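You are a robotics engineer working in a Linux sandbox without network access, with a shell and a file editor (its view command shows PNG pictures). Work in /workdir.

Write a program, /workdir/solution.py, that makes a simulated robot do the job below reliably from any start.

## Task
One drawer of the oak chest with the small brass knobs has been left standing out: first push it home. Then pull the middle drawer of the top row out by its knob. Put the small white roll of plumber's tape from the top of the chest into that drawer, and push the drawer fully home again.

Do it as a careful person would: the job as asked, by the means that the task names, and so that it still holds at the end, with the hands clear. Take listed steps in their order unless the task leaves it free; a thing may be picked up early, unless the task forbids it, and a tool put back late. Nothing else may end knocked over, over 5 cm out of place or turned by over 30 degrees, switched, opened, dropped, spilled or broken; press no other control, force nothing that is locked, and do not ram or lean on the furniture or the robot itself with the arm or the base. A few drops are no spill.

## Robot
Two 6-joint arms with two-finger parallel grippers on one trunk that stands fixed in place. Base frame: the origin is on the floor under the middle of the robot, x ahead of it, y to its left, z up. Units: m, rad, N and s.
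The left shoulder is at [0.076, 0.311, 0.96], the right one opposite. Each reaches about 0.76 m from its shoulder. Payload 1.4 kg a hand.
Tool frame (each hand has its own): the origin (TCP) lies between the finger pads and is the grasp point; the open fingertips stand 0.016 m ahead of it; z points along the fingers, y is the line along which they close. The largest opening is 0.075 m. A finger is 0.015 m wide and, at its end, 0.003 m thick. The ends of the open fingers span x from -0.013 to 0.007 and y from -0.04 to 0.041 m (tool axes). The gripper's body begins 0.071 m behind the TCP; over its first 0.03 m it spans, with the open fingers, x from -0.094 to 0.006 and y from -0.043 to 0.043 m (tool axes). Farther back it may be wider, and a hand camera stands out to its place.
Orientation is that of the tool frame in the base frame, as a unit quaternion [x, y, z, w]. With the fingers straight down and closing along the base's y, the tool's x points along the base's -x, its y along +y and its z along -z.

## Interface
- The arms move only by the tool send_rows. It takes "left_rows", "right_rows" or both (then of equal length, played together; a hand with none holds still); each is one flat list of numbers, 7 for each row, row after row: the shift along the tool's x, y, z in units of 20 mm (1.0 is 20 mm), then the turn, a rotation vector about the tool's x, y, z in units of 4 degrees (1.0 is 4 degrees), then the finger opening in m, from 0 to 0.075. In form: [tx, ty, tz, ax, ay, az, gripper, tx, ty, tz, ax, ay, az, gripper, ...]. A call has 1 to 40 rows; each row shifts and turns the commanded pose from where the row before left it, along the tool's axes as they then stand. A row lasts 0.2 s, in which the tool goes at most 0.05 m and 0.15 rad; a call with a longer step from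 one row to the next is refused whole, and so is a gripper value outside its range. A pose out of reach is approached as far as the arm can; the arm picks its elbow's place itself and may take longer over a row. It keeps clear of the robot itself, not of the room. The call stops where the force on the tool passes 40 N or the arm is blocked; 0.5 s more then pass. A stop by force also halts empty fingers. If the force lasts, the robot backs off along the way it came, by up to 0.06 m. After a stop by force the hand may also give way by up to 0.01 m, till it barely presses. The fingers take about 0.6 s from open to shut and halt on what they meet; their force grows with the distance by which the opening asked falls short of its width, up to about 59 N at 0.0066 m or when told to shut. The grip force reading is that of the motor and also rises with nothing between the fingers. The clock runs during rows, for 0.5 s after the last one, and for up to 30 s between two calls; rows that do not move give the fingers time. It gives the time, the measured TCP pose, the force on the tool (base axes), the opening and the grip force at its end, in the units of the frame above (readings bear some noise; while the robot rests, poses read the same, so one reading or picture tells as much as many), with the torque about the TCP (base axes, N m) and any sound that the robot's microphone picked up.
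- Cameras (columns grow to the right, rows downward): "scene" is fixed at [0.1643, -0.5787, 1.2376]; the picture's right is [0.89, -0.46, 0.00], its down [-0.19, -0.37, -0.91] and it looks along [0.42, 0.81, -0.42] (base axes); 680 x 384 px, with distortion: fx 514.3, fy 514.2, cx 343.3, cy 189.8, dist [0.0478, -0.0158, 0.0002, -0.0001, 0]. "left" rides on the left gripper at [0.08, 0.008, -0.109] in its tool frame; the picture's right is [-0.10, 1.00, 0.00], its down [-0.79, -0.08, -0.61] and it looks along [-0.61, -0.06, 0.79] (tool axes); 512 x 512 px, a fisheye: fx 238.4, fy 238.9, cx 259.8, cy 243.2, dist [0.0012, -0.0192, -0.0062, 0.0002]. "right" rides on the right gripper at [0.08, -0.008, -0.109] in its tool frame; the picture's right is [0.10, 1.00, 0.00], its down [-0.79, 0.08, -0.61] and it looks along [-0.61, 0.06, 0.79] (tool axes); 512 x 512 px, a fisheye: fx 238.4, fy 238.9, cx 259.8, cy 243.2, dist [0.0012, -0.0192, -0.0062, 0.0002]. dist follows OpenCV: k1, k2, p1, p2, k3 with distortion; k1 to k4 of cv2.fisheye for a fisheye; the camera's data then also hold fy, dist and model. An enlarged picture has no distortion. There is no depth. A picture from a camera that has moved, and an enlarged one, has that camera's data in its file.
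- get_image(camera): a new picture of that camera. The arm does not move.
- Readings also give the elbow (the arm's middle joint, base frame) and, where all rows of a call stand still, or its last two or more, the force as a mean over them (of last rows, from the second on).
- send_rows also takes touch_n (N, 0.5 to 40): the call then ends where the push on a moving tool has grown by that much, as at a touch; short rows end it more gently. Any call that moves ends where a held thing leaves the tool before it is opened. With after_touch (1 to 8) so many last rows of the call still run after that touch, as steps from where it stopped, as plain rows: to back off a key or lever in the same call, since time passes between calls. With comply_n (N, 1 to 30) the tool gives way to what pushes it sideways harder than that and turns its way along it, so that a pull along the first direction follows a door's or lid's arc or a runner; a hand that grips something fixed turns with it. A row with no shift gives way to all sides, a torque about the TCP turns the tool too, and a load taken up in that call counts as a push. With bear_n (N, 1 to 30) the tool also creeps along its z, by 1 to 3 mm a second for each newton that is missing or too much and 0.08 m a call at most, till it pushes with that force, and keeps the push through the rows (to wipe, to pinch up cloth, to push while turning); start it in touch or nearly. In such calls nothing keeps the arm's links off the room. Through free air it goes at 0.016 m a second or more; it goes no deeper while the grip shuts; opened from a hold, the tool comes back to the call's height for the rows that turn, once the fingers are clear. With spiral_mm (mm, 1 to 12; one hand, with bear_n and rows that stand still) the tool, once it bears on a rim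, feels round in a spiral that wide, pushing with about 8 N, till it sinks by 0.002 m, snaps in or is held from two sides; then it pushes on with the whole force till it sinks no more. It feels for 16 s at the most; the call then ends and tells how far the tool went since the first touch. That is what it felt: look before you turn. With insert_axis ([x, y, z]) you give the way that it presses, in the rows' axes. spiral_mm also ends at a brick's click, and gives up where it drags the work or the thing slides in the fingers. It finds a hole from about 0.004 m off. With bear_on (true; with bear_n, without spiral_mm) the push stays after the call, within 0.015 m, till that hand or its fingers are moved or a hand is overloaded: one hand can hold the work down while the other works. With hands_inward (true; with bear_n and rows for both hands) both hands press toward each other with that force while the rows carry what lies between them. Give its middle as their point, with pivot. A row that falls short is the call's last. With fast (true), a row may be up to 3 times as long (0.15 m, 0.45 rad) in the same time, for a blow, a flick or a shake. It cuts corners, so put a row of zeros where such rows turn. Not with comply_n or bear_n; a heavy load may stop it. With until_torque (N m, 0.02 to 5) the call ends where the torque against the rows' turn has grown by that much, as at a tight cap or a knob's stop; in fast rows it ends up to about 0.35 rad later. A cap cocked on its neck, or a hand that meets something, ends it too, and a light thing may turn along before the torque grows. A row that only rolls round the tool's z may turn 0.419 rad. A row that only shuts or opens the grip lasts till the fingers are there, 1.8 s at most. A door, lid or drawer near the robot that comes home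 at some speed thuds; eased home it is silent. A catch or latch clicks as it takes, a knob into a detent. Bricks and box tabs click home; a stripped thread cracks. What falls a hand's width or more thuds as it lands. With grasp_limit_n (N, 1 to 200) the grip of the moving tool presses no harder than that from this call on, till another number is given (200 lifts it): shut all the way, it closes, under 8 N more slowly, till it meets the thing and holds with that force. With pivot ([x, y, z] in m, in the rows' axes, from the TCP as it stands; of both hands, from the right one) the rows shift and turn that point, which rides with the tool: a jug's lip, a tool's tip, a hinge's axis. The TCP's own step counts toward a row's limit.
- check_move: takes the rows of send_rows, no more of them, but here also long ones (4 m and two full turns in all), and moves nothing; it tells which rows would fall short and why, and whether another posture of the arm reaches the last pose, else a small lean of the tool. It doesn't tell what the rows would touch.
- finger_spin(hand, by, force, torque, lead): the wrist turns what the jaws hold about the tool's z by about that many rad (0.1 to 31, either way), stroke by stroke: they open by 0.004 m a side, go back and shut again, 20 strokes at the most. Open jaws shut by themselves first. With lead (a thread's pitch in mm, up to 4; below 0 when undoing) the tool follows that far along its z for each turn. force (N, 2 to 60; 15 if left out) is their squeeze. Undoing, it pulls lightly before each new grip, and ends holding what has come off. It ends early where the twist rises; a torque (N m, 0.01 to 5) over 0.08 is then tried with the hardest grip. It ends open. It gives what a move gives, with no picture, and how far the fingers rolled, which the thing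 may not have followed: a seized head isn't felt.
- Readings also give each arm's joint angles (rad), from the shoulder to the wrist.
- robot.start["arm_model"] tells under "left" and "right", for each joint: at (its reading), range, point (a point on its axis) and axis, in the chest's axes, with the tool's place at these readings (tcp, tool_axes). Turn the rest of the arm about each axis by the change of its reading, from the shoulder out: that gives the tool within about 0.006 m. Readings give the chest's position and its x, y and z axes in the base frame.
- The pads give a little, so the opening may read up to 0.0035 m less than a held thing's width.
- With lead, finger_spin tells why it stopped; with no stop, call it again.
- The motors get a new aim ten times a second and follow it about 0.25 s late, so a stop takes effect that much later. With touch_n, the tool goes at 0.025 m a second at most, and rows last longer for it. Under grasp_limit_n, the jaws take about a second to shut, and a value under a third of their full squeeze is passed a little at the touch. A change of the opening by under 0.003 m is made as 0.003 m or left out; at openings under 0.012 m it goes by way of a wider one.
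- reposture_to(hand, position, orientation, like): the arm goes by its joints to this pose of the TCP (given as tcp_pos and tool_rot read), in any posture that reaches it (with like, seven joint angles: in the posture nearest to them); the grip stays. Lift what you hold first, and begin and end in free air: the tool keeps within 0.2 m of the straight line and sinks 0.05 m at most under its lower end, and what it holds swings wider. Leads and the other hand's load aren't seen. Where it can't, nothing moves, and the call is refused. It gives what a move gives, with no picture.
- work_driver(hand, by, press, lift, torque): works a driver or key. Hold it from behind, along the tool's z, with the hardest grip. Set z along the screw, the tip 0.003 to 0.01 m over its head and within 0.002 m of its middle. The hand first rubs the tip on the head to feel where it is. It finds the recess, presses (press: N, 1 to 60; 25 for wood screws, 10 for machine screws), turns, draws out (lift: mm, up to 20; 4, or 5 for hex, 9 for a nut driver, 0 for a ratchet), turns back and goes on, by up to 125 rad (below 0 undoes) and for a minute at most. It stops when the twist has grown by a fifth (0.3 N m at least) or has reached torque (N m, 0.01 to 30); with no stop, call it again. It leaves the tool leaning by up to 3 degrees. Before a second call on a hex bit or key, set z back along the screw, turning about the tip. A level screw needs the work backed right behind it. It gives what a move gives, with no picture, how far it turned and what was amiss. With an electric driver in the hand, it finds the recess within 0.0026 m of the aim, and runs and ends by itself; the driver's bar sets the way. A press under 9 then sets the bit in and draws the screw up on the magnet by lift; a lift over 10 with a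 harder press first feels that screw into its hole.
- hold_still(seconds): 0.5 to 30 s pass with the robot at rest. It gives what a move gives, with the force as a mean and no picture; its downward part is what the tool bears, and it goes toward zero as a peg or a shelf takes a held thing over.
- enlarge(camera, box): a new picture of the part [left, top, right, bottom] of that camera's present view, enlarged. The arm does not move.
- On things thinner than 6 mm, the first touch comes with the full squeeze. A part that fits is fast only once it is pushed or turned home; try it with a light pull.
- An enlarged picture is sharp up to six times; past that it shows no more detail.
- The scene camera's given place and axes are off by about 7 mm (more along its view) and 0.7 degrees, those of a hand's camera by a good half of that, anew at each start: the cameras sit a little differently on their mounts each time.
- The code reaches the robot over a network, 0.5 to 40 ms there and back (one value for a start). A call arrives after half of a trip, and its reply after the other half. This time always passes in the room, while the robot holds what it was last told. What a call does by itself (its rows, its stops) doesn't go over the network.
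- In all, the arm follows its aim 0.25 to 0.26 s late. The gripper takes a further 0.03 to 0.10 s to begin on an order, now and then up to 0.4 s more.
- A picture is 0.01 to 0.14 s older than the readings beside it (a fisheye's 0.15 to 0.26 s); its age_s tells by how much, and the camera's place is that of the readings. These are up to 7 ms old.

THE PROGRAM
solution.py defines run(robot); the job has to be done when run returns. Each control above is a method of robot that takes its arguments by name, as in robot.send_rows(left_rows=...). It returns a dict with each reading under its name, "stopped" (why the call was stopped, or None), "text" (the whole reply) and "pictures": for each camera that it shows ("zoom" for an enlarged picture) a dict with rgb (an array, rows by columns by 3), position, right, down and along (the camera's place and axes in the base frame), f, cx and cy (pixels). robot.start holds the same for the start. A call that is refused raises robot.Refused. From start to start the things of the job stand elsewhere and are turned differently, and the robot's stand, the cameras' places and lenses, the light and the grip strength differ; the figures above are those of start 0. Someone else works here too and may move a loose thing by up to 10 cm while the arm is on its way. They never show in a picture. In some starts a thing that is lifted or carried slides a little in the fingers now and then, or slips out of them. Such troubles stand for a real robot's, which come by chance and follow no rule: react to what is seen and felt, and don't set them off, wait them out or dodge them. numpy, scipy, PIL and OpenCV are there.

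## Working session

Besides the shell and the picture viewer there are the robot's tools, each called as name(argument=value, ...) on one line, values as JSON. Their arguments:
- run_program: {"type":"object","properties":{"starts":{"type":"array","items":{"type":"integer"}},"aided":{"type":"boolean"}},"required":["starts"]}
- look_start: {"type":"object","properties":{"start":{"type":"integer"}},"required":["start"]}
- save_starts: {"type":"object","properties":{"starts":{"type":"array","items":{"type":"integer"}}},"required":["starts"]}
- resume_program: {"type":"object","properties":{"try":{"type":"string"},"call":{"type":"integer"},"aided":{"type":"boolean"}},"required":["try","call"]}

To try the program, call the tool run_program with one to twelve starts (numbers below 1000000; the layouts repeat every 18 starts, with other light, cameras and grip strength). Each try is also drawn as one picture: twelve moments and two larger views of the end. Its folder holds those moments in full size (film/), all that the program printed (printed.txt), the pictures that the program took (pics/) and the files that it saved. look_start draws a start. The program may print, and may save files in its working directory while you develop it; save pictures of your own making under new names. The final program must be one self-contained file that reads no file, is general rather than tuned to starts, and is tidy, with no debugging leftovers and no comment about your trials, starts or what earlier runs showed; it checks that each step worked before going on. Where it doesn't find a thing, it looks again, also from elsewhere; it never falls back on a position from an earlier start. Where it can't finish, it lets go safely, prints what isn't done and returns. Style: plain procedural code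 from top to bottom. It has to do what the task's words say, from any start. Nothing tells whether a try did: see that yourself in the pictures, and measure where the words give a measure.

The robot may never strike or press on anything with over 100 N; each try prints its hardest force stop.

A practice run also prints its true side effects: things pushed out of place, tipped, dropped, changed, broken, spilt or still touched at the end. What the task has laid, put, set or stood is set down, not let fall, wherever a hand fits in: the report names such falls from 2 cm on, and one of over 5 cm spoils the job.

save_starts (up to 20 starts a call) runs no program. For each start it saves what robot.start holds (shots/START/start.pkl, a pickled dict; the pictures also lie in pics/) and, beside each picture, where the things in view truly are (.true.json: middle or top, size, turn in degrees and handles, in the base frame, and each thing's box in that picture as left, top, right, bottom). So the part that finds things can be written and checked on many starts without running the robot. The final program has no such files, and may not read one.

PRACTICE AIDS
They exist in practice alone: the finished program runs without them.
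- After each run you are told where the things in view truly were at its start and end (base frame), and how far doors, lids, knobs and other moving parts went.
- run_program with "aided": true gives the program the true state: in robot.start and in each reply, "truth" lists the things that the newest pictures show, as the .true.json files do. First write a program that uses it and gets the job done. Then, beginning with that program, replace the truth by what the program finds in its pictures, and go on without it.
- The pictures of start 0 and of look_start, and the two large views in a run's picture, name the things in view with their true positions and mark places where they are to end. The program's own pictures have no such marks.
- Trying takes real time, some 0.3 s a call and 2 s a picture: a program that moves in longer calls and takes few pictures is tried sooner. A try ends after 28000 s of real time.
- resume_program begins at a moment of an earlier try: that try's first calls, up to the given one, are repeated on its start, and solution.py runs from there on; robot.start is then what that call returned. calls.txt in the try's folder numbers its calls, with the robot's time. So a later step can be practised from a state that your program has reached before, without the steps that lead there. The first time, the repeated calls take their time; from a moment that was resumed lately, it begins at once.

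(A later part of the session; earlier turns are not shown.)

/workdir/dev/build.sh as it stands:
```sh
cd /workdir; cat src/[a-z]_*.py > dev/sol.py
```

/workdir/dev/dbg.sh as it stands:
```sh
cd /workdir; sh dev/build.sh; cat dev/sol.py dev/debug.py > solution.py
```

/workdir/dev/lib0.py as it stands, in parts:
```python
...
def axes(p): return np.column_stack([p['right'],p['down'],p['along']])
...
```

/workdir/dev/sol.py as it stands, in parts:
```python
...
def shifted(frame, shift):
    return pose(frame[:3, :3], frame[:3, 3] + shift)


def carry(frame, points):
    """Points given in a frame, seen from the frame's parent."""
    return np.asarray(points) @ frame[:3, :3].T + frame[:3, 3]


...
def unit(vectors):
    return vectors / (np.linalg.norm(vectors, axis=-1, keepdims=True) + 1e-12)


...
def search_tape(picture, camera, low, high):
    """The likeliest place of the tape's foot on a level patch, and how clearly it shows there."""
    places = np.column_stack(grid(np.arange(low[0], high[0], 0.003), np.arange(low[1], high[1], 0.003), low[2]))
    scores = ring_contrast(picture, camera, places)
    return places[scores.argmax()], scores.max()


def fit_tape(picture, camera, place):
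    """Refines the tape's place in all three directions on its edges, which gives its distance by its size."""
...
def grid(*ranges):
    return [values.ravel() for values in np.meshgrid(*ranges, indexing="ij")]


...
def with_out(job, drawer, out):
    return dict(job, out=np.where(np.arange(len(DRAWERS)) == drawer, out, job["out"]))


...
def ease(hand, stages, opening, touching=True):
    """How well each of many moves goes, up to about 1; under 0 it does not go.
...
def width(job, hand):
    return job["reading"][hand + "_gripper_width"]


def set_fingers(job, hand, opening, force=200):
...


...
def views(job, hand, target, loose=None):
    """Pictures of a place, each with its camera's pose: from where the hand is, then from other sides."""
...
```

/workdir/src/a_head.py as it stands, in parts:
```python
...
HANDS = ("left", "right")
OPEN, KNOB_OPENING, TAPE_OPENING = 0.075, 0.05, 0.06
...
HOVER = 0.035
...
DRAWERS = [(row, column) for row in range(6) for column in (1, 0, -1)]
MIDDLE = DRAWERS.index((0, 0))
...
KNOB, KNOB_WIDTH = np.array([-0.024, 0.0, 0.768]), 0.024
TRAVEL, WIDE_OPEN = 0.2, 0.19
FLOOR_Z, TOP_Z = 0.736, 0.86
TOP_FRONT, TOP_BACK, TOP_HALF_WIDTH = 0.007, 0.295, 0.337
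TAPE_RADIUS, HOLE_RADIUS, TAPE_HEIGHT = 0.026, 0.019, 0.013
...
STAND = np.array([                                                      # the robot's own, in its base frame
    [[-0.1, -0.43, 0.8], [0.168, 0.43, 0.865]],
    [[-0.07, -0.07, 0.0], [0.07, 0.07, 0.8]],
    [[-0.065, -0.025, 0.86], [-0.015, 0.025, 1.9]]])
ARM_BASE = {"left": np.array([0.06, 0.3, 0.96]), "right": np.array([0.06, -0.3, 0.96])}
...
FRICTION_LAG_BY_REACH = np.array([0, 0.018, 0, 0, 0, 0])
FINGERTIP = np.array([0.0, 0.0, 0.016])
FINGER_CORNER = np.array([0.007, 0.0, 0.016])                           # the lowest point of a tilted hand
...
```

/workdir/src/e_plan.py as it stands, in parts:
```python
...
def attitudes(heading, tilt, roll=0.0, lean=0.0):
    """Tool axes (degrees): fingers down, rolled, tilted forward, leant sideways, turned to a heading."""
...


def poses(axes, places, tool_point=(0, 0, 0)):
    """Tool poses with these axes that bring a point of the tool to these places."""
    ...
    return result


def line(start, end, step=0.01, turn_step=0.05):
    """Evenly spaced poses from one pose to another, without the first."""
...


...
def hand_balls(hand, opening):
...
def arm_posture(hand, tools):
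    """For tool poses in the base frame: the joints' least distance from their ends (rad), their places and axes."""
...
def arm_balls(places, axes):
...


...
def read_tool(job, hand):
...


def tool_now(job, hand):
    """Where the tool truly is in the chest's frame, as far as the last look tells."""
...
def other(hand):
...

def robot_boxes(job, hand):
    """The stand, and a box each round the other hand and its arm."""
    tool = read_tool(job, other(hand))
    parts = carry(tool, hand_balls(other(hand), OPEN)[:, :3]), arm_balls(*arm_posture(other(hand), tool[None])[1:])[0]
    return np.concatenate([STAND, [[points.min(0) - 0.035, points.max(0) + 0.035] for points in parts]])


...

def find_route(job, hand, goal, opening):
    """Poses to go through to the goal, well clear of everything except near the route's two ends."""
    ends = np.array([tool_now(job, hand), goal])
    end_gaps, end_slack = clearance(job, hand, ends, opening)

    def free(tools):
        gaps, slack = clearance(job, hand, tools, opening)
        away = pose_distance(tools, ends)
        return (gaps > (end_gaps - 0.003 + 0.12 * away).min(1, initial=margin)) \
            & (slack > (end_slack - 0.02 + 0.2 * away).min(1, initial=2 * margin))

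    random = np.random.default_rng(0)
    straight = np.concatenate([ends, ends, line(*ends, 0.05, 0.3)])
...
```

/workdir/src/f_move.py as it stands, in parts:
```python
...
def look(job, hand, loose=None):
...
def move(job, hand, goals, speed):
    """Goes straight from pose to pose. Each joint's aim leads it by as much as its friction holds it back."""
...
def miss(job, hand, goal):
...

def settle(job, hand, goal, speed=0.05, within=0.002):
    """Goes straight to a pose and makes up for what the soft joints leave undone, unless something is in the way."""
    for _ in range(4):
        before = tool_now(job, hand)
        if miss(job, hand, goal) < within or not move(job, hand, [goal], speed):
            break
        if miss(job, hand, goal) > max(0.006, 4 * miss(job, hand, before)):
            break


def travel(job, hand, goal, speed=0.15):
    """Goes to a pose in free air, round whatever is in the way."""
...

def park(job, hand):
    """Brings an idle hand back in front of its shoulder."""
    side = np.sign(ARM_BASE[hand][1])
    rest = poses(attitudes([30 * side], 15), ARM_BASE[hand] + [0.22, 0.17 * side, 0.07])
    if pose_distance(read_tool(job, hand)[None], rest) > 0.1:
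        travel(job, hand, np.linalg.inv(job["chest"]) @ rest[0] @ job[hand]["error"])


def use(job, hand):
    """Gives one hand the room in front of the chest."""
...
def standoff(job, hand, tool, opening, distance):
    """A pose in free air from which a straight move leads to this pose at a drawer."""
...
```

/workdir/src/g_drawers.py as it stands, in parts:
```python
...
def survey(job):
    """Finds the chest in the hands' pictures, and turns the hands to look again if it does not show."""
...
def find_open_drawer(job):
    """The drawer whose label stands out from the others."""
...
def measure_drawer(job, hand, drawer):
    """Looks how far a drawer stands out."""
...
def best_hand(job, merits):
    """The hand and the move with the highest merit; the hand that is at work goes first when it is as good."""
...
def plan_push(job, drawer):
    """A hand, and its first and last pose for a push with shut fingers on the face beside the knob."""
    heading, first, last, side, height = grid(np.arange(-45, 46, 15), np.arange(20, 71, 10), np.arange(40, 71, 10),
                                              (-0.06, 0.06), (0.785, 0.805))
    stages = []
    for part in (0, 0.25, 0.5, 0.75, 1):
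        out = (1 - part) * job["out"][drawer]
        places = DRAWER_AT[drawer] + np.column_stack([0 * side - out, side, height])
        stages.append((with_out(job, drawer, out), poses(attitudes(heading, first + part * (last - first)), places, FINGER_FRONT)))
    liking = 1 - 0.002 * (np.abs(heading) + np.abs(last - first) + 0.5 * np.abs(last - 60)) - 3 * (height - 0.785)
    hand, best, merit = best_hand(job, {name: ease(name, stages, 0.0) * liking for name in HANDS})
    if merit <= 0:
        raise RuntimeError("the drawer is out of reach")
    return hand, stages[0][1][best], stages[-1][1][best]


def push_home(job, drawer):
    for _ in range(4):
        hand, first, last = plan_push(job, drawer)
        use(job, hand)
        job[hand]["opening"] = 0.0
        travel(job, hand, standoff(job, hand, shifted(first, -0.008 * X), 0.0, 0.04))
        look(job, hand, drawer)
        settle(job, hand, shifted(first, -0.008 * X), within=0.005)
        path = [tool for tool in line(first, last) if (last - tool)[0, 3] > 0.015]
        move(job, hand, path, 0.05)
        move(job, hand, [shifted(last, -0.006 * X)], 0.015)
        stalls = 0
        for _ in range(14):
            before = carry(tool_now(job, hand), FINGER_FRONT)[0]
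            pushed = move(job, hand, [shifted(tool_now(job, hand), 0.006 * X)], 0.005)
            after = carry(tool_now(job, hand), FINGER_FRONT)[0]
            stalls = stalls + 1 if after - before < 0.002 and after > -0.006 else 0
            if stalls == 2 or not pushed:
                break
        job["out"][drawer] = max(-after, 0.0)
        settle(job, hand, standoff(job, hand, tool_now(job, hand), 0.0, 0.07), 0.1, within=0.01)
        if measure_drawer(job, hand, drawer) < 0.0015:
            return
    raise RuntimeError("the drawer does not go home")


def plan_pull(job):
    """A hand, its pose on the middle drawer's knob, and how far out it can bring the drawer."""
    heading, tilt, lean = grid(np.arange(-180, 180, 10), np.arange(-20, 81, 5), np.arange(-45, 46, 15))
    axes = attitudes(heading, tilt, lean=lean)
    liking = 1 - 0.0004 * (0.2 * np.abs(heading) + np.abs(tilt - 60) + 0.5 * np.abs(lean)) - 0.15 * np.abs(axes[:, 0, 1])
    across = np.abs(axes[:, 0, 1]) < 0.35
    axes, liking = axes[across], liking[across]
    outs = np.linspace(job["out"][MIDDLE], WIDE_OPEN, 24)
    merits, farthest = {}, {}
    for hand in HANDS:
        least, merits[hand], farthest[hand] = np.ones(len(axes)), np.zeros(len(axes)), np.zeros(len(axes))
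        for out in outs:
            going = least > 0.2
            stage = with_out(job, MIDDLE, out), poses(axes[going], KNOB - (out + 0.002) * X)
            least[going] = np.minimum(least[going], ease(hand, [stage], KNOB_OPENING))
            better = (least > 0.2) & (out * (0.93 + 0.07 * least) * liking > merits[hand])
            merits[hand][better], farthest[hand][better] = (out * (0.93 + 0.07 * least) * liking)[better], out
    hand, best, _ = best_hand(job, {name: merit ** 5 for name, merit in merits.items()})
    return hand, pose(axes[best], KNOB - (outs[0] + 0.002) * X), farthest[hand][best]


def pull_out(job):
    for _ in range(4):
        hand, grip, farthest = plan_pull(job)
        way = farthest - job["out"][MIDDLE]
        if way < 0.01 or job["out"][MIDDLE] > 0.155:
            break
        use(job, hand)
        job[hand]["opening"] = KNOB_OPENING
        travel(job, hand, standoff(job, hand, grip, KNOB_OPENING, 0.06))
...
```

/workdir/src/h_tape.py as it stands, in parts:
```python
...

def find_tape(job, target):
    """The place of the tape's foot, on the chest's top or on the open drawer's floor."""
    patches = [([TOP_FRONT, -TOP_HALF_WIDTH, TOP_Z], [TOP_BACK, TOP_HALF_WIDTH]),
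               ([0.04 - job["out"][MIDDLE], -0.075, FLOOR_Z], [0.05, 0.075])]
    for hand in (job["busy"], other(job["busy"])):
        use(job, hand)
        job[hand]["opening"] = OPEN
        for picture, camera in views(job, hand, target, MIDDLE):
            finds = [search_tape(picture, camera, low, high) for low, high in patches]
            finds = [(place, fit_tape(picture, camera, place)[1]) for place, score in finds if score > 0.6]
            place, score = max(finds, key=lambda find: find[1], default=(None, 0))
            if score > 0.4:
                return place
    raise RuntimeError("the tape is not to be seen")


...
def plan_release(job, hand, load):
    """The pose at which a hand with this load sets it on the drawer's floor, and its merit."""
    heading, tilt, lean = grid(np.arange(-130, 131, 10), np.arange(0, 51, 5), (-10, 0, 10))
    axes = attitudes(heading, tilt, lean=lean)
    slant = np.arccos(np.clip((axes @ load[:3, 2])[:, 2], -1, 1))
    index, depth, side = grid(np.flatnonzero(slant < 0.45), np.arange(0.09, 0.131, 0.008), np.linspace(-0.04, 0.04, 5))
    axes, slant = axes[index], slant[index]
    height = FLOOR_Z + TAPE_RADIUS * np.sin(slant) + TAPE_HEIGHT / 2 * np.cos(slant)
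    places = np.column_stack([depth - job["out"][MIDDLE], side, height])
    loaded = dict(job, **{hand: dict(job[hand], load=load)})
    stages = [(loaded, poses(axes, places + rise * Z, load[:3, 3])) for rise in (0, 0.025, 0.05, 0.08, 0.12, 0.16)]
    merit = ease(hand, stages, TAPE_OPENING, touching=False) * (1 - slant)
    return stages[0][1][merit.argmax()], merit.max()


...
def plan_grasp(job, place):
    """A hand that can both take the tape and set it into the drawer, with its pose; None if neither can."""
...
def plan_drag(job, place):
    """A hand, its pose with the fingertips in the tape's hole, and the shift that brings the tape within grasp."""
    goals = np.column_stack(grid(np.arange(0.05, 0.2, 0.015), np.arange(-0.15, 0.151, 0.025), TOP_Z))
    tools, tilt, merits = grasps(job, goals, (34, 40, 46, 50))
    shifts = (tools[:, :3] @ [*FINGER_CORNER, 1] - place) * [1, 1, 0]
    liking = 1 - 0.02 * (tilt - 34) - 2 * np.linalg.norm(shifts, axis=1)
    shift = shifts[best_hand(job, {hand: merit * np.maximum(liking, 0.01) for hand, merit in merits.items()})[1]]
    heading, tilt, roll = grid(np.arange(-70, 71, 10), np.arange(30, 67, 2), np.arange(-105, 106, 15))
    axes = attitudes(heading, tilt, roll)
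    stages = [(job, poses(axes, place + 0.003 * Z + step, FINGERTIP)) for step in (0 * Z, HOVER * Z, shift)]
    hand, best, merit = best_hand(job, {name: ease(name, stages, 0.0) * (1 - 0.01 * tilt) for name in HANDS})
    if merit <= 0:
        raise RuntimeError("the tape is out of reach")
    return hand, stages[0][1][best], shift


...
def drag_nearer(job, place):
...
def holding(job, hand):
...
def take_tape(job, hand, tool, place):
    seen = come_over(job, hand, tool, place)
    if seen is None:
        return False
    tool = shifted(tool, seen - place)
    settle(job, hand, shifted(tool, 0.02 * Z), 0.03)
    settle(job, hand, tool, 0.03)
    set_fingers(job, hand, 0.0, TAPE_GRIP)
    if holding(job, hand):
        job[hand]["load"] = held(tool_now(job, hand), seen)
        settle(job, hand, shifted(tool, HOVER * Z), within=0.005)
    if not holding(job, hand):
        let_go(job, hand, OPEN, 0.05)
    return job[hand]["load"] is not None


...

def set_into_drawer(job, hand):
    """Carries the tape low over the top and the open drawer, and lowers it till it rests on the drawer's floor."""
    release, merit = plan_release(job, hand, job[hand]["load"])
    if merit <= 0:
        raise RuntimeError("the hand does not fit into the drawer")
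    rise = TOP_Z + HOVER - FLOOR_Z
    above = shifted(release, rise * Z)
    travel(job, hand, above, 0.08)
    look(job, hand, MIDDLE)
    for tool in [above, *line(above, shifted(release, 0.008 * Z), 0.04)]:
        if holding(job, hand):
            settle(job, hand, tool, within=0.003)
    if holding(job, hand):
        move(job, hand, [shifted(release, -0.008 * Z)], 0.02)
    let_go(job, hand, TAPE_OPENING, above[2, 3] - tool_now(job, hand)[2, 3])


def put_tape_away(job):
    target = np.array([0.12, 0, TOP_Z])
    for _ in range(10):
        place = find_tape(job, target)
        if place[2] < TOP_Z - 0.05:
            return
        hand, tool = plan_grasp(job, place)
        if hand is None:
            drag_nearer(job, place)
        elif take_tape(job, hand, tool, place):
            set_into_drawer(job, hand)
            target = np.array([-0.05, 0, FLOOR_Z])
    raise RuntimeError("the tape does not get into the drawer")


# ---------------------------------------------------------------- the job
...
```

```bash
cd /workdir && python - <<'EOF'
def sub(p,a,b):
    s=open(p).read(); assert s.count(a)==1,(p,a,s.count(a)); open(p,'w').write(s.replace(a,b))
def fn(p,name,new):
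    s=open(p).read(); a=s.index('def '+name+'('); b=s.find('\n\n\n',a); b=len(s)-1 if b<0 else b
    open(p,'w').write(s[:a]+new.strip('\n')+s[b:])
open('dev/ed.py','w').write('''def sub(p,a,b):
    p='/workdir/src/'+p; s=open(p).read(); assert s.count(a)==1,(p,a,s.count(a)); open(p,'w').write(s.replace(a,b))
def fn(p,name,new):
    p='/workdir/src/'+p; s=open(p).read(); a=s.index('def '+name+'('); b=s.find('\\n\\n\\n',a); b=len(s)-1 if b<0 else b
    open(p,'w').write(s[:a]+new.strip('\\n')+s[b:])
''')
import sys; sys.path.insert(0,'dev')
from ed import *
sub('a_head.py','[[-0.1, -0.43, 0.8], [0.168, 0.43, 0.865]],\n    [[-0.07, -0.07, 0.0], [0.07, 0.07, 0.8]],','[[-0.1, -0.43, 0.0], [0.177, 0.43, 0.855]],')
fn('e_plan.py','robot_boxes','''
def rest_pose(hand):
    side = np.sign(ARM_BASE[hand][1])
    return poses(attitudes([30 * side], 15), ARM_BASE[hand] + [0.22, 0.17 * side, 0.07])[0]


def robot_boxes(job, hand):
    """The stand, and a box each round the other hand and its arm, which will have made room if it is at work now."""
    tool = rest_pose(other(hand)) if job["busy"] == other(hand) else read_tool(job, other(hand))
    parts = carry(tool, hand_balls(other(hand), OPEN)[:, :3]), arm_balls(*arm_posture(other(hand), tool[None])[1:])[0]
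    return np.concatenate([STAND, [[points.min(0) - 0.035, points.max(0) + 0.035] for points in parts]])
''')
fn('f_move.py','park','''
def park(job, hand):
    """Brings an idle hand back in front of its shoulder."""
    rest = np.linalg.inv(job["chest"]) @ rest_pose(hand) @ job[hand]["error"]
    if miss(job, hand, rest) > 0.1:
        travel(job, hand, rest)
''')
sub('e_plan.py','''def find_route(job, hand, goal, opening):
    """Poses to go through to the goal, well clear of everything except near the route's two ends."""
''','''def over_chest(job, hand, tools):
    """Whether the hand's load, if any, is low over the chest's top or the open drawer."""
    if job[hand]["load"] is None:
        return True
    x, y, z = (tools @ job[hand]["load"])[:, :3, 3].T
    return (z < TOP_Z + 2 * HOVER) & ((x > TOP_FRONT + 0.01) | ((np.abs(y) < 0.065) & (x > 0.06 - job["out"][MIDDLE])))


def find_route(job, hand, goal, opening):
    """Poses to go through to the goal, well clear of everything except near the route's two ends."""
''')
sub('e_plan.py','''initial=2 * margin))

''','''initial=2 * margin)) \\
            & (over_chest(job, hand, tools) | (away.min(1) < 0.025))

''')
fn('f_move.py','settle','''
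def settle(job, hand, goal, speed=0.05, within=0.002):
    """Goes straight to a pose and makes up for what the soft joints leave undone, unless something is in the way."""
    for count in range(4):
        before = tool_now(job, hand)
        if miss(job, hand, goal) < within or not move(job, hand, [goal], speed):
            break
        if count and miss(job, hand, goal) > max(0.005, 4 * miss(job, hand, before)):
            break
''')
fn('g_drawers.py','push_home','''
def ease_home(job, hand, last, firmness):
    """Pushes on in slow, small steps till so many of them in a row have brought the fingers no farther."""
    stalls = 0
    for _ in range(16):
        before = (tool_now(job, hand) - last)[0, 3]
        pushed = move(job, hand, [shifted(last, (before + 0.006) * X)], 0.005)
        after = (tool_now(job, hand) - last)[0, 3]
        stalls = stalls + 1 if after - before < 0.002 and after > -0.006 else 0
        if stalls == firmness or not pushed:
            break


def push_home(job, drawer):
    for firmness in (1, 2, 3, 5):
        hand, first, last = plan_push(job, drawer)
        use(job, hand)
        job[hand]["opening"] = 0.0
        first, nearly = shifted(first, -0.008 * X), shifted(last, -0.008 * X)
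        travel(job, hand, standoff(job, hand, first, 0.0, 0.04))
        look(job, hand, drawer)
        settle(job, hand, first, within=0.005)
        for tool in line(first, nearly, 0.05, 0.3):
            move(job, hand, [tool], 0.04)
        settle(job, hand, nearly, 0.015, within=0.006)
        ease_home(job, hand, last, firmness)
        job["out"][drawer] = max((last - tool_now(job, hand))[0, 3], 0.0)
        settle(job, hand, standoff(job, hand, tool_now(job, hand), 0.0, 0.07), 0.1, within=0.01)
        if measure_drawer(job, hand, drawer) < 0.0015:
            return
    raise RuntimeError("the drawer does not go home")
''')
sub('g_drawers.py','np.arange(-45, 46, 15), np.arange(20, 71, 10)','np.arange(-60, 61, 15), np.arange(20, 71, 10)')
sub('h_tape.py','for rise in (0, 0.025, 0.05, 0.08, 0.12, 0.16)]','for rise in (0.008, 0.025, 0.05, 0.08, 0.12, 0.16)]')
sub('h_tape.py','''    stages = [(job, poses(axes, place + 0.003 * Z + step, FINGERTIP)) for step in (0 * Z, HOVER * Z, shift)]''',
'''    tips = place + np.outer(0.0015 + np.abs(axes[:, 2, :2]) @ [0.006, 0.003], Z)
    stages = [(job, poses(axes, tips + step, FINGERTIP)) for step in (0 * Z, HOVER * Z, shift)]''')
sub('h_tape.py',"return hand, stages[0][1][best], shift","return hand, stages[0][1][best], shift + 0.5 * HOLE_RADIUS * unit(shift)")
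EOF
sh dev/build.sh; cd dev; nproc; for i in "0 1 2 3 4" "5 6 7 8" "9 10 11 12" "13 14 15 16 17"; do OMP_NUM_THREADS=1 python t16.py $i & done; wait
```

```text
2
 0 push l h-0 t70 yz0 (19,0.51) | pull l h-0 t60 yz0 0.190 (24,0.23) | drag r h-90 t44 yz44 (21,0.19) [0.037 0.01 ]+[ 0.014 -0.119] | grasp r h10 t50 yz0 (21,0.22) | rel h70 t36 yz-10 (19,0.36) 0.64 | push r h-0 t70 yz0 (19,0.37) 6s
 5 push l h-0 t70 yz0 (19,0.33) | pull l h-20 t61 yz15 0.190 (20,0.58) | grasp l h-10 t36 yz0 (21,0.25) | rel h-90 t35 yz-0 (19,0.36) 0.91 | push l h-15 t70 yz-0 (19,0.41) 8s
13 push l h-0 t70 yz0 (19,0.41) | pull l h-0 t60 yz0 0.190 (24,0.41) | drag r h-90 t52 yz52 (21,0.22) [ 0.148 -0.078]+[-0.107 -0.024] | grasp r h10 t38 yz0 (21,0.25) | rel h80 t36 yz-10 (21,0.50) 0.82 | push r h-0 t70 yz0 (19,0.29) 9s
 9 push l h-0 t70 yz0 (19,0.33) | pull l h-20 t61 yz15 0.190 (20,0.58) | grasp l h-0 t32 yz0 (21,0.24) | rel h-90 t35 yz-0 (19,0.36) 0.92 | push l h-15 t70 yz-0 (19,0.41) 12s
14 push l h-0 t70 yz0 (19,0.41) | pull l h-0 t60 yz0 0.190 (24,0.41) | grasp l h-10 t46 yz0 (21,0.25) | rel h-70 t36 yz10 (19,0.37) 0.68 | push l h-0 t70 yz0 (19,0.24) 5s
 1 push r h45 t70 yz-0 (17,0.29) | pull l h-160 t5 yz-0 0.132 (10,0.11) | pull l h-180 t16 yz-15 0.156 (11,0.06) | grasp l h-10 t28 yz0 (21,0.26) | rel h-0 t31 yz10 (11,0.39) 0.41 | push l h-45 t30 yz-0 (7,0.53) 10s
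10 push l h-0 t60 yz0 (19,0.42) | pull l h-160 t5 yz-0 0.182 (10,0.05) | grasp r h-0 t46 yz0 (21,0.25) | rel h80 t36 yz-10 (21,0.75) 0.74 | push r h45 t70 yz-0 (17,0.14) 7s
15 push l h-0 t70 yz0 (19,0.28) | pull l h-0 t60 yz0 0.190 (24,0.53) | grasp l h-10 t40 yz-0 (21,0.24) | rel h-80 t36 yz10 (21,0.43) 0.81 | push l h-0 t70 yz0 (19,0.29) 6s
 6 push l h-0 t70 yz0 (19,0.33) | pull l h-20 t61 yz15 0.190 (20,0.58) | drag r h120 t58 yz-58 (15,0.18) [ 0.211 -0.037]+[-0.155 -0.067] | grasp r h-0 t32 yz0 (21,0.26) | rel h90 t30 yz0 (23,0.48) 0.97 | push r h15 t70 yz0 (19,0.50) 13s
11 push l h-0 t70 yz0 (19,0.51) | pull l h-0 t60 yz0 0.190 (24,0.23) | drag r h-90 t66 yz66 (10,0.10) [0.09  0.079]+[-0.042 -0.188] | grasp r h10 t50 yz0 (21,0.24) | rel h70 t36 yz-10 (19,0.36) 0.64 | push r h-0 t70 yz0 (19,0.37) 5s
16 push l h-0 t70 yz0 (19,0.28) | pull l h-0 t60 yz0 0.190 (24,0.53) | grasp l h-10 t50 yz0 (21,0.18) | rel h-80 t36 yz10 (21,0.40) 0.69 | push l h-0 t70 yz0 (19,0.29) 5s
 2 push l h-0 t70 yz0 (19,0.41) | pull l h-0 t60 yz0 0.190 (24,0.41) | drag r h-80 t52 yz52 (21,0.21) [0.117 0.019]+[-0.072 -0.127] | grasp r h-0 t40 yz0 (21,0.26) | rel h80 t36 yz-10 (21,0.50) 0.81 | push r h-0 t70 yz0 (19,0.29) 10s
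 7 push l h-30 t60 yz0 (16,0.24) | pull l h-0 t60 yz0 0.190 (24,0.65) | grasp l h-20 t48 yz0 (17,0.22) | rel h-90 t35 yz-0 (21,0.70) 0.77 | push l h-0 t60 yz0 (19,0.26) 8s
12 push l h-0 t70 yz0 (19,0.28) | pull l h-0 t60 yz0 0.190 (24,0.53) | drag l h-129 t40 yz38 (21,0.19) [0.11  0.131]+[-0.069  0.022] | grasp l h-10 t38 yz-0 (21,0.25) | rel h-80 t36 yz10 (21,0.43) 0.82 | push l h-0 t70 yz0 (19,0.29) 7s
 3 push l h-0 t70 yz0 (19,0.29) | pull l h-0 t60 yz0 0.190 (24,0.79) | grasp r h60 t36 yz0 (21,0.25) | rel h100 t41 yz-10 (16,0.32) 0.62 | push l h-0 t70 yz0 (19,0.25) 5s
17 push l h-0 t70 yz0 (19,0.33) | pull l h-20 t61 yz15 0.190 (20,0.58) | grasp l h-20 t34 yz-0 (21,0.25) | rel h-90 t35 yz-0 (19,0.36) 0.92 | push l h-15 t70 yz-0 (19,0.41) 7s
 8 push l h-0 t70 yz0 (19,0.41) | pull l h-0 t60 yz0 0.190 (24,0.41) | drag r h-90 t44 yz44 (21,0.23) [ 0.103 -0.03 ]+[-0.059 -0.078] | grasp r h-0 t40 yz0 (21,0.26) | rel h80 t36 yz-10 (21,0.50) 0.81 | push r h-0 t70 yz0 (19,0.29) 7s
 4 push l h-0 t70 yz0 (19,0.41) | pull l h-0 t60 yz0 0.190 (24,0.41) | drag r h-100 t42 yz40 (21,0.20) [ 0.116 -0.07 ]+[-0.075 -0.034] | grasp r h10 t38 yz0 (21,0.24) | rel h80 t36 yz-10 (21,0.50) 0.82 | push r h-0 t70 yz0 (19,0.29) 4s
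```

```bash
cd /workdir/dev && python - <<'EOF'
from ed import *
sub('a_head.py','''FINGERTIP = np''','''FINGER_PAD = np.array([-0.004, 0.0, 0.0])
FINGERTIP = np''')
fn('g_drawers.py','plan_pull','''
def plan_pull(job):
    """A hand, its pose on the middle drawer's knob, and how far out it can bring the drawer.

    A hand with its back to the chest needs the least room, but takes only a knob that is well clear of the top."""
    heading, tilt, lean = grid(np.arange(-180, 180, 10), np.arange(-20, 81, 5), np.arange(-45, 46, 15))
    axes = attitudes(heading, tilt, lean=lean)
    liking = 1 - 0.0004 * (0.2 * np.abs(heading) + np.abs(tilt - 60) + 0.5 * np.abs(lean)) - 0.15 * np.abs(axes[:, 0, 1])
    fit = (np.abs(axes[:, 0, 1]) < 0.35) & ((np.abs(heading) < 90) | (job["out"][MIDDLE] > 0.06))
    axes, liking = axes[fit], liking[fit]
    outs = np.linspace(job["out"][MIDDLE], WIDE_OPEN, 24)
    merits, farthest = {}, {}
    for hand in HANDS:
        least, merits[hand], farthest[hand] = np.ones(len(axes)), np.zeros(len(axes)), np.zeros(len(axes))
        for out in outs:
            going = least > 0.2
            stage = with_out(job, MIDDLE, out), poses(axes[going], KNOB - out * X, FINGER_PAD)
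            least[going] = np.minimum(least[going], ease(hand, [stage], KNOB_OPENING))
            merit = (least > 0.2) * (out * (0.93 + 0.07 * least) * liking) ** 5
            farthest[hand][merit > merits[hand]] = out
            merits[hand] = np.maximum(merit, merits[hand])
    hand, best, _ = best_hand(job, merits)
    return hand, poses(axes, KNOB - outs[0] * X, FINGER_PAD)[best], farthest[hand][best]
''')
fn('g_drawers.py','pull_out','''
def pull(job, hand, way):
    """Draws the gripped knob out, then takes the strain off it."""
    start, asked, drawn = tool_now(job, hand), 0.0, 0.0
    for speed in (0.05, 0.02):
        pulled = move(job, hand, [shifted(start, -way * X)], speed)
        asked, drawn = asked + way - drawn, (start - tool_now(job, hand))[0, 3]
        if not pulled:
            break
    else:
        move(job, hand, [shifted(tool_now(job, hand), np.clip(0.7 * (asked - drawn), 0, 0.03) * X)], 0.02)
    job["out"][MIDDLE] += drawn


def pull_out(job):
    for _ in range(4):
        hand, grip, farthest = plan_pull(job)
        if farthest < job["out"][MIDDLE] + 0.012:
            break
        use(job, hand)
        job[hand]["opening"] = KNOB_OPENING
        travel(job, hand, standoff(job, hand, grip, KNOB_OPENING, 0.06))
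        look(job, hand, MIDDLE)
        settle(job, hand, standoff(job, hand, grip, KNOB_OPENING, 0.03), within=0.004)
        settle(job, hand, grip)
        look(job, hand, MIDDLE)
        settle(job, hand, grip)
        set_fingers(job, hand, 0.0)
        if abs(width(job, hand) - KNOB_WIDTH) < 0.005:
            pull(job, hand, farthest - job["out"][MIDDLE])
        set_fingers(job, hand, KNOB_OPENING)
        settle(job, hand, standoff(job, hand, tool_now(job, hand), KNOB_OPENING, 0.06), within=0.01)
        if measure_drawer(job, hand, MIDDLE) > WIDE_OPEN - 0.025:
            break
    if job["out"][MIDDLE] < 0.11:
        raise RuntimeError("the drawer does not come out far enough")
''')
fn('h_tape.py','find_tape','''
def find_tape(job, put_in):
    """The place of the tape's foot, on the chest's top or on the open drawer's floor."""
    patches = [([TOP_FRONT, -TOP_HALF_WIDTH, TOP_Z], [TOP_BACK, TOP_HALF_WIDTH]),
               ([0.04 - job["out"][MIDDLE], -0.075, FLOOR_Z], [0.05, 0.075])]
    targets = [np.array([0.12, 0, TOP_Z]), np.array([-0.05, 0, FLOOR_Z])]
    for hand, target in itertools.product((job["busy"], other(job["busy"])), targets[::-1] if put_in else targets):
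        use(job, hand)
        job[hand]["opening"] = OPEN
        for picture, camera in views(job, hand, target, MIDDLE):
            finds = [search_tape(picture, camera, low, high) for low, high in patches]
            finds = [(place, fit_tape(picture, camera, place)[1]) for place, score in finds if score > 0.6]
            place, score = max(finds, key=lambda find: find[1], default=(None, 0))
            if score > 0.4:
                return place
    raise RuntimeError("the tape is not to be seen")
''')
fn('h_tape.py','let_go','''
def let_go(job, hand, opening):
    """Opens the fingers and lifts them straight up, to above the chest's top."""
    set_fingers(job, hand, opening)
    job[hand]["load"] = None
    tool = tool_now(job, hand)
    for step in line(tool, shifted(tool, max(TOP_Z + 0.06 - tool[2, 3], 0) * Z), 0.04):
        move(job, hand, [step], 0.06)


def set_down(job, hand, lowest):
    """Lowers the hand's load in small steps till it sinks no more, or is down to the lowest height."""
    tool = start = tool_now(job, hand)
    while holding(job, hand) and (tool @ job[hand]["load"])[2, 3] > lowest:
        before = tool[2, 3]
        move(job, hand, [shifted(start, (before - 0.01 - start[2, 3]) * Z)], 0.02)
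        tool = tool_now(job, hand)
        if before - tool[2, 3] < 0.004:
            break
''')
sub('h_tape.py','let_go(job, hand, OPEN, 0.05)','let_go(job, hand, OPEN)')
fn('h_tape.py','set_into_drawer','''
def set_into_drawer(job, hand):
    """Carries the tape low over the top and the open drawer, and lowers it till it rests on the drawer's floor."""
    release, merit = plan_release(job, hand, job[hand]["load"])
    if merit <= 0:
        raise RuntimeError("the hand does not fit into the drawer")
    above = shifted(release, (TOP_Z + HOVER - FLOOR_Z) * Z)
    travel(job, hand, above, 0.08)
    for tool in line(above, shifted(release, 0.008 * Z), 0.04):
        if holding(job, hand):
            settle(job, hand, tool, within=0.004)
    set_down(job, hand, FLOOR_Z - 0.005)
    if holding(job, hand) and miss(job, hand, release) > 0.03:
        raise RuntimeError("something keeps the tape from the drawer's floor")
    let_go(job, hand, TAPE_OPENING)
''')
fn('h_tape.py','put_tape_away','''
def put_tape_away(job):
    put_in = False
    for _ in range(12):
        place = find_tape(job, put_in)
        if place[2] < TOP_Z - 0.05:
            return
        hand, tool = plan_grasp(job, place)
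        put_in = hand is not None and take_tape(job, hand, tool, place)
        if put_in:
            set_into_drawer(job, hand)
        elif hand is None:
            drag_nearer(job, place)
    raise RuntimeError("the tape does not get into the drawer")
''')
fn('h_tape.py','run','''
def withdraw(job):
    """Sets down what a hand still holds, and takes the hand that is at work away from the chest."""
    hand = job["busy"]
    if hand is not None:
        if job[hand]["load"] is not None:
            set_down(job, hand, FLOOR_Z - 0.005)
            let_go(job, hand, TAPE_OPENING)
        elif job[hand]["opening"] < width(job, hand) - 0.005:
            set_fingers(job, hand, KNOB_OPENING)
        park(job, hand)


def run(robot):
    job = {"robot": robot, "reading": robot.start, "chest": np.eye(4), "out": np.zeros(len(DRAWERS)),
           "looks": [], "busy": None}
    for hand in HANDS:
        job[hand] = {"error": np.eye(4), "lead": np.zeros(6), "load": None, "opening": OPEN}
    to_do = ["pushing the open drawer home", "pulling the middle drawer out", "putting the tape in",
             "pushing the middle drawer home"]
    try:
        survey(job)
        push_home(job, find_open_drawer(job))
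        to_do.pop(0)
        pull_out(job)
        to_do.pop(0)
        put_tape_away(job)
        to_do.pop(0)
        push_home(job, MIDDLE)
    except (RuntimeError, robot.Refused) as trouble:
        print(f"Stopped, as {trouble}. Not done: {', '.join(to_do)}.")
    try:
        withdraw(job)
    except (RuntimeError, robot.Refused) as trouble:
        print(f"The hand stays where it is, as {trouble}.")
''')
EOF
sh dbg.sh; for i in "1 3" "10 7"; do OMP_NUM_THREADS=1 python t16.py $i & done; wait
```

```text
10 push l h-0 t60 yz0 (19,0.42) | pull l h-20 t61 yz15 0.149 (20,0.68) | pull l h-180 t31 yz-30 0.190 (19,0.07) | grasp r h-0 t46 yz0 (21,0.25) | rel h90 t35 yz0 (20,0.63) 0.81 | push l h-45 t70 yz0 (17,0.42) 4s
 1 push r h45 t70 yz-0 (17,0.29) | pull r h20 t60 yz0 0.091 (17,0.48) | pull l h-170 t30 yz30 0.150 (7,0.06) | grasp l h-10 t28 yz0 (21,0.26) | rel h0 t36 yz10 (10,0.43) 0.34 | push l h-45 t40 yz0 (10,0.57) 4s
 3 push l h-0 t70 yz0 (19,0.29) | pull l h-0 t60 yz0 0.190 (24,0.79) | grasp r h60 t36 yz0 (21,0.25) | rel h100 t41 yz-10 (16,0.32) 0.62 | push l h-0 t70 yz0 (19,0.25) 3s
 7 push l h-30 t60 yz0 (16,0.24) | pull l h-0 t60 yz0 0.190 (24,0.65) | grasp l h-20 t48 yz0 (17,0.22) | rel h-90 t35 yz-0 (21,0.70) 0.77 | push l h-0 t60 yz0 (19,0.26) 4s
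```

run_program(starts=[1,10,7,6,0,12], aided=true)

```text
start 1: the program ran to its end; ended at 260 s after 139 calls; force stops 0; side effects: none; picture: runs/013_start1/film.png
truly, at the start (base frame, m): elbows drawer middle [0.439, 0.117, 0.765], slid to 0.12 (shut 0.0, open 0.2); couplings drawer middle [0.559, -0.1, 0.765], slid to 0.0 (shut 0.0, open 0.2); thread tape middle [0.558, 0.065, 0.866], turned 154.0 degrees; copper elbow middle [0.393, 0.072, 0.744], turned -84.0 degrees; copper elbow middle [0.395, 0.125, 0.744], turned -98.0 degrees; copper elbow middle [0.388, 0.181, 0.744], turned -83.0 degrees; copper elbow middle [0.467, 0.122, 0.744], turned -95.0 degrees; copper elbow middle [0.467, 0.181, 0.744], turned -105.0 degrees
truly, at the end (base frame, m): elbows drawer middle [0.559, 0.117, 0.765], slid to -0.0 (shut 0.0, open 0.2); couplings drawer middle [0.559, -0.1, 0.765], slid to -0.0 (shut 0.0, open 0.2); thread tape middle [0.559, -0.12, 0.742], turned 165.0 degrees; couplings drawer compartment top [0.605, -0.1, 0.736], turned -90.0 degrees; pipe caps drawer middle [0.559, -0.317, 0.765], slid to 0.0 (shut 0.0, open 0.2)
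truly, parts that move: elbows drawer slides from 0 (shut) to 200 (open) mm: 120 at the start, -0 to 120 on the way, -0 at the end; couplings drawer slides from 0 (shut) to 200 (open) mm: 0 at the start, 0 to 133.4 on the way, -0 at the end; hinges drawer slides from 0 (shut) to 200 (open) mm: 0 at the start, 0 to 0 on the way, 0 at the end; knobs drawer slides from 0 (shut) to 200 (open) mm: 0 at the start, 0 to 0 on the way, 0 at the end; bobbers drawer slides from 0 (shut) to 200 (open) mm: 0 at the start, 0 to 0 on the way, 0 at the end; sinkers drawer slides from 0 (shut) to 200 (open) mm: 0 at the start, 0 to 0 on the way, 0 at the end; pipe caps drawer slides from 0 (shut) to 200 (open) mm: 0 at the start, 0 to 0 on the way, 0 at the end; corks drawer slides from 0 (shut) to 200 (open) mm: 0 at the start, 0 to 0 on the way, 0 at the end

start 10: the program ran to its end; ended at 190 s after 99 calls; force stops 0; side effects: none; picture: runs/013_start10/film.png
truly, at the start (base frame, m): elbows drawer middle [0.489, 0.167, 0.765], slid to 0.12 (shut 0.0, open 0.2); couplings drawer middle [0.609, -0.05, 0.765], slid to 0.0 (shut 0.0, open 0.2); thread tape middle [0.671, -0.128, 0.866], turned -174.0 degrees; copper elbow middle [0.443, 0.122, 0.744], turned -84.0 degrees; copper elbow middle [0.445, 0.174, 0.744], turned -98.0 degrees; copper elbow middle [0.517, 0.172, 0.744], turned -95.0 degrees; copper elbow middle [0.517, 0.231, 0.744], turned -105.0 degrees; pipe caps drawer middle [0.609, -0.267, 0.765], slid to 0.0 (shut 0.0, open 0.2)
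truly, at the end (base frame, m): elbows drawer middle [0.609, 0.167, 0.765], slid to -0.0 (shut 0.0, open 0.2); couplings drawer middle [0.609, -0.05, 0.765], slid to -0.0 (shut 0.0, open 0.2); thread tape middle [0.635, -0.069, 0.742], turned -112.0 degrees
truly, parts that move: elbows drawer slides from 0 (shut) to 200 (open) mm: 120 at the start, -0 to 120 on the way, -0 at the end; couplings drawer slides from 0 (shut) to 200 (open) mm: 0 at the start, 0 to 182.2 on the way, -0 at the end; pipe caps drawer slides from 0 (shut) to 200 (open) mm: 0 at the start, 0 to 0 on the way, 0 at the end; hinges drawer slides from 0 (shut) to 200 (open) mm: 0 at the start, 0 to 0 on the way, 0 at the end; knobs drawer slides from 0 (shut) to 200 (open) mm: 0 at the start, 0 to 0 on the way, 0 at the end; bobbers drawer slides from 0 (shut) to 200 (open) mm: 0 at the start, 0 to 0 on the way, 0 at the end; sinkers drawer slides from 0 (shut) to 200 (open) mm: 0 at the start, 0 to 0 on the way, 0 at the end; corks drawer slides from 0 (shut) to 200 (open) mm: 0 at the start, 0 to 0 on the way, 0 at the end

start 7: the program ran to its end; ended at 169 s after 97 calls; force stops 0; side effects: none; picture: runs/013_start7/film.png
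truly, at the start (base frame, m): elbows drawer middle [0.334, 0.57, 0.765], slid to 0.12 (shut 0.0, open 0.2); couplings drawer middle [0.572, 0.501, 0.765], slid to 0.0 (shut 0.0, open 0.2); thread tape middle [0.68, 0.504, 0.866], turned -163.0 degrees; copper elbow middle [0.333, 0.506, 0.744], turned -39.0 degrees; copper elbow middle [0.297, 0.544, 0.744], turned -53.0 degrees; copper elbow middle [0.35, 0.593, 0.744], turned -50.0 degrees; copper elbow middle [0.308, 0.635, 0.744], turned -60.0 degrees
truly, at the end (base frame, m): elbows drawer middle [0.418, 0.655, 0.765], slid to -0.0 (shut 0.0, open 0.2); couplings drawer middle [0.572, 0.501, 0.765], slid to -0.0 (shut 0.0, open 0.2); thread tape middle [0.587, 0.512, 0.742], turned 135.0 degrees
truly, parts that move: elbows drawer slides from 0 (shut) to 200 (open) mm: 120 at the start, -0 to 120 on the way, -0 at the end; couplings drawer slides from 0 (shut) to 200 (open) mm: 0 at the start, 0 to 186.9 on the way, -0 at the end; hinges drawer slides from 0 (shut) to 200 (open) mm: 0 at the start, 0 to 0 on the way, 0 at the end; pipe caps drawer slides from 0 (shut) to 200 (open) mm: 0 at the start, 0 to 0 on the way, 0 at the end; bobbers drawer slides from 0 (shut) to 200 (open) mm: 0 at the start, 0 to 0 on the way, 0 at the end; knobs drawer slides from 0 (shut) to 200 (open) mm: 0 at the start, 0 to 0 on the way, 0 at the end; corks drawer slides from 0 (shut) to 200 (open) mm: 0 at the start, 0 to 0 on the way, 0 at the end; sinkers drawer slides from 0 (shut) to 200 (open) mm: 0 at the start, 0 to 0 on the way, 0 at the end

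start 6: the program ran to its end; ended at 165 s after 93 calls; force stops 0; side effects: none; picture: runs/013_start6/film.png
truly, at the start (base frame, m): elbows drawer middle [0.539, 0.167, 0.765], slid to 0.12 (shut 0.0, open 0.2); couplings drawer middle [0.659, -0.05, 0.765], slid to 0.0 (shut 0.0, open 0.2); thread tape middle [0.766, -0.087, 0.866], turned -177.0 degrees
truly, at the end (base frame, m): elbows drawer middle [0.659, 0.167, 0.765], slid to -0.0 (shut 0.0, open 0.2); couplings drawer middle [0.659, -0.05, 0.765], slid to -0.0 (shut 0.0, open 0.2); thread tape middle [0.669, -0.066, 0.742], turned -90.0 degrees
truly, parts that move: elbows drawer slides from 0 (shut) to 200 (open) mm: 120 at the start, -0 to 120 on the way, -0 at the end; couplings drawer slides from 0 (shut) to 200 (open) mm: 0 at the start, 0 to 188.5 on the way, -0 at the end; hinges drawer slides from 0 (shut) to 200 (open) mm: 0 at the start, 0 to 0 on the way, 0 at the end; knobs drawer slides from 0 (shut) to 200 (open) mm: 0 at the start, 0 to 0 on the way, 0 at the end; bobbers drawer slides from 0 (shut) to 200 (open) mm: 0 at the start, 0 to 0 on the way, 0 at the end; sinkers drawer slides from 0 (shut) to 200 (open) mm: 0 at the start, 0 to 0 on the way, 0 at the end; corks drawer slides from 0 (shut) to 200 (open) mm: 0 at the start, 0 to 0 on the way, 0 at the end; pipe caps drawer slides from 0 (shut) to 200 (open) mm: 0 at the start, 0 to 0 on the way, 0 at the end

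start 0: the program ran to its end; ended at 187 s after 108 calls; force stops 0; side effects: none; picture: runs/013_start0/film.png
truly, at the start (base frame, m): elbows drawer middle [0.639, 0.167, 0.765], slid to 0.12 (shut 0.0, open 0.2); couplings drawer middle [0.759, -0.05, 0.765], slid to 0.0 (shut 0.0, open 0.2); thread tape middle [0.692, -0.04, 0.866], turned -38.0 degrees
truly, at the end (base frame, m): elbows drawer middle [0.759, 0.167, 0.765], slid to -0.0 (shut 0.0, open 0.2); couplings drawer middle [0.759, -0.05, 0.765], slid to -0.0 (shut 0.0, open 0.2); thread tape middle [0.788, -0.07, 0.742], turned 8.0 degrees
truly, parts that move: elbows drawer slides from 0 (shut) to 200 (open) mm: 120 at the start, -0 to 120 on the way, -0 at the end; couplings drawer slides from 0 (shut) to 200 (open) mm: 0 at the start, 0 to 189.3 on the way, -0 at the end; pipe caps drawer slides from 0 (shut) to 200 (open) mm: 0 at the start, 0 to 0 on the way, 0 at the end; knobs drawer slides from 0 (shut) to 200 (open) mm: 0 at the start, 0 to 0 on the way, 0 at the end; hinges drawer slides from 0 (shut) to 200 (open) mm: 0 at the start, 0 to 0 on the way, 0 at the end; bobbers drawer slides from 0 (shut) to 200 (open) mm: 0 at the start, 0 to 0 on the way, 0 at the end; sinkers drawer slides from 0 (shut) to 200 (open) mm: 0 at the start, 0 to 0 on the way, 0 at the end; corks drawer slides from 0 (shut) to 200 (open) mm: 0 at the start, 0 to 0 on the way, 0 at the end

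start 12: the program ran to its end; ended at 184 s after 105 calls; force stops 0; side effects: none; picture: runs/013_start12/film.png
truly, at the start (base frame, m): elbows drawer middle [0.589, 0.217, 0.765], slid to 0.12 (shut 0.0, open 0.2); couplings drawer middle [0.709, 0.0, 0.765], slid to 0.0 (shut 0.0, open 0.2); thread tape middle [0.715, 0.131, 0.866], turned -45.0 degrees; pipe caps drawer middle [0.709, -0.217, 0.765], slid to 0.0 (shut 0.0, open 0.2); brackets drawer middle [0.709, -0.217, 0.655], slid to 0.0 (shut 0.0, open 0.2); copper elbow middle [0.617, 0.222, 0.744], turned -95.0 degrees
truly, at the end (base frame, m): elbows drawer middle [0.709, 0.217, 0.765], slid to -0.0 (shut 0.0, open 0.2); couplings drawer middle [0.709, 0.0, 0.765], slid to -0.0 (shut 0.0, open 0.2); thread tape middle [0.734, 0.015, 0.742], turned -106.0 degrees
truly, parts that move: elbows drawer slides from 0 (shut) to 200 (open) mm: 120 at the start, -0 to 120 on the way, -0 at the end; couplings drawer slides from 0 (shut) to 200 (open) mm: 0 at the start, 0 to 187.6 on the way, -0 at the end; pipe caps drawer slides from 0 (shut) to 200 (open) mm: 0 at the start, 0 to 0 on the way, 0 at the end; brackets drawer slides from 0 (shut) to 200 (open) mm: 0 at the start, 0 to 0 on the way, 0 at the end; hinges drawer slides from 0 (shut) to 200 (open) mm: 0 at the start, 0 to 0 on the way, 0 at the end; knobs drawer slides from 0 (shut) to 200 (open) mm: 0 at the start, 0 to 0 on the way, 0 at the end; bobbers drawer slides from 0 (shut) to 200 (open) mm: 0 at the start, 0 to 0 on the way, 0 at the end; sinkers drawer slides from 0 (shut) to 200 (open) mm: 0 at the start, 0 to 0 on the way, 0 at the end
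```

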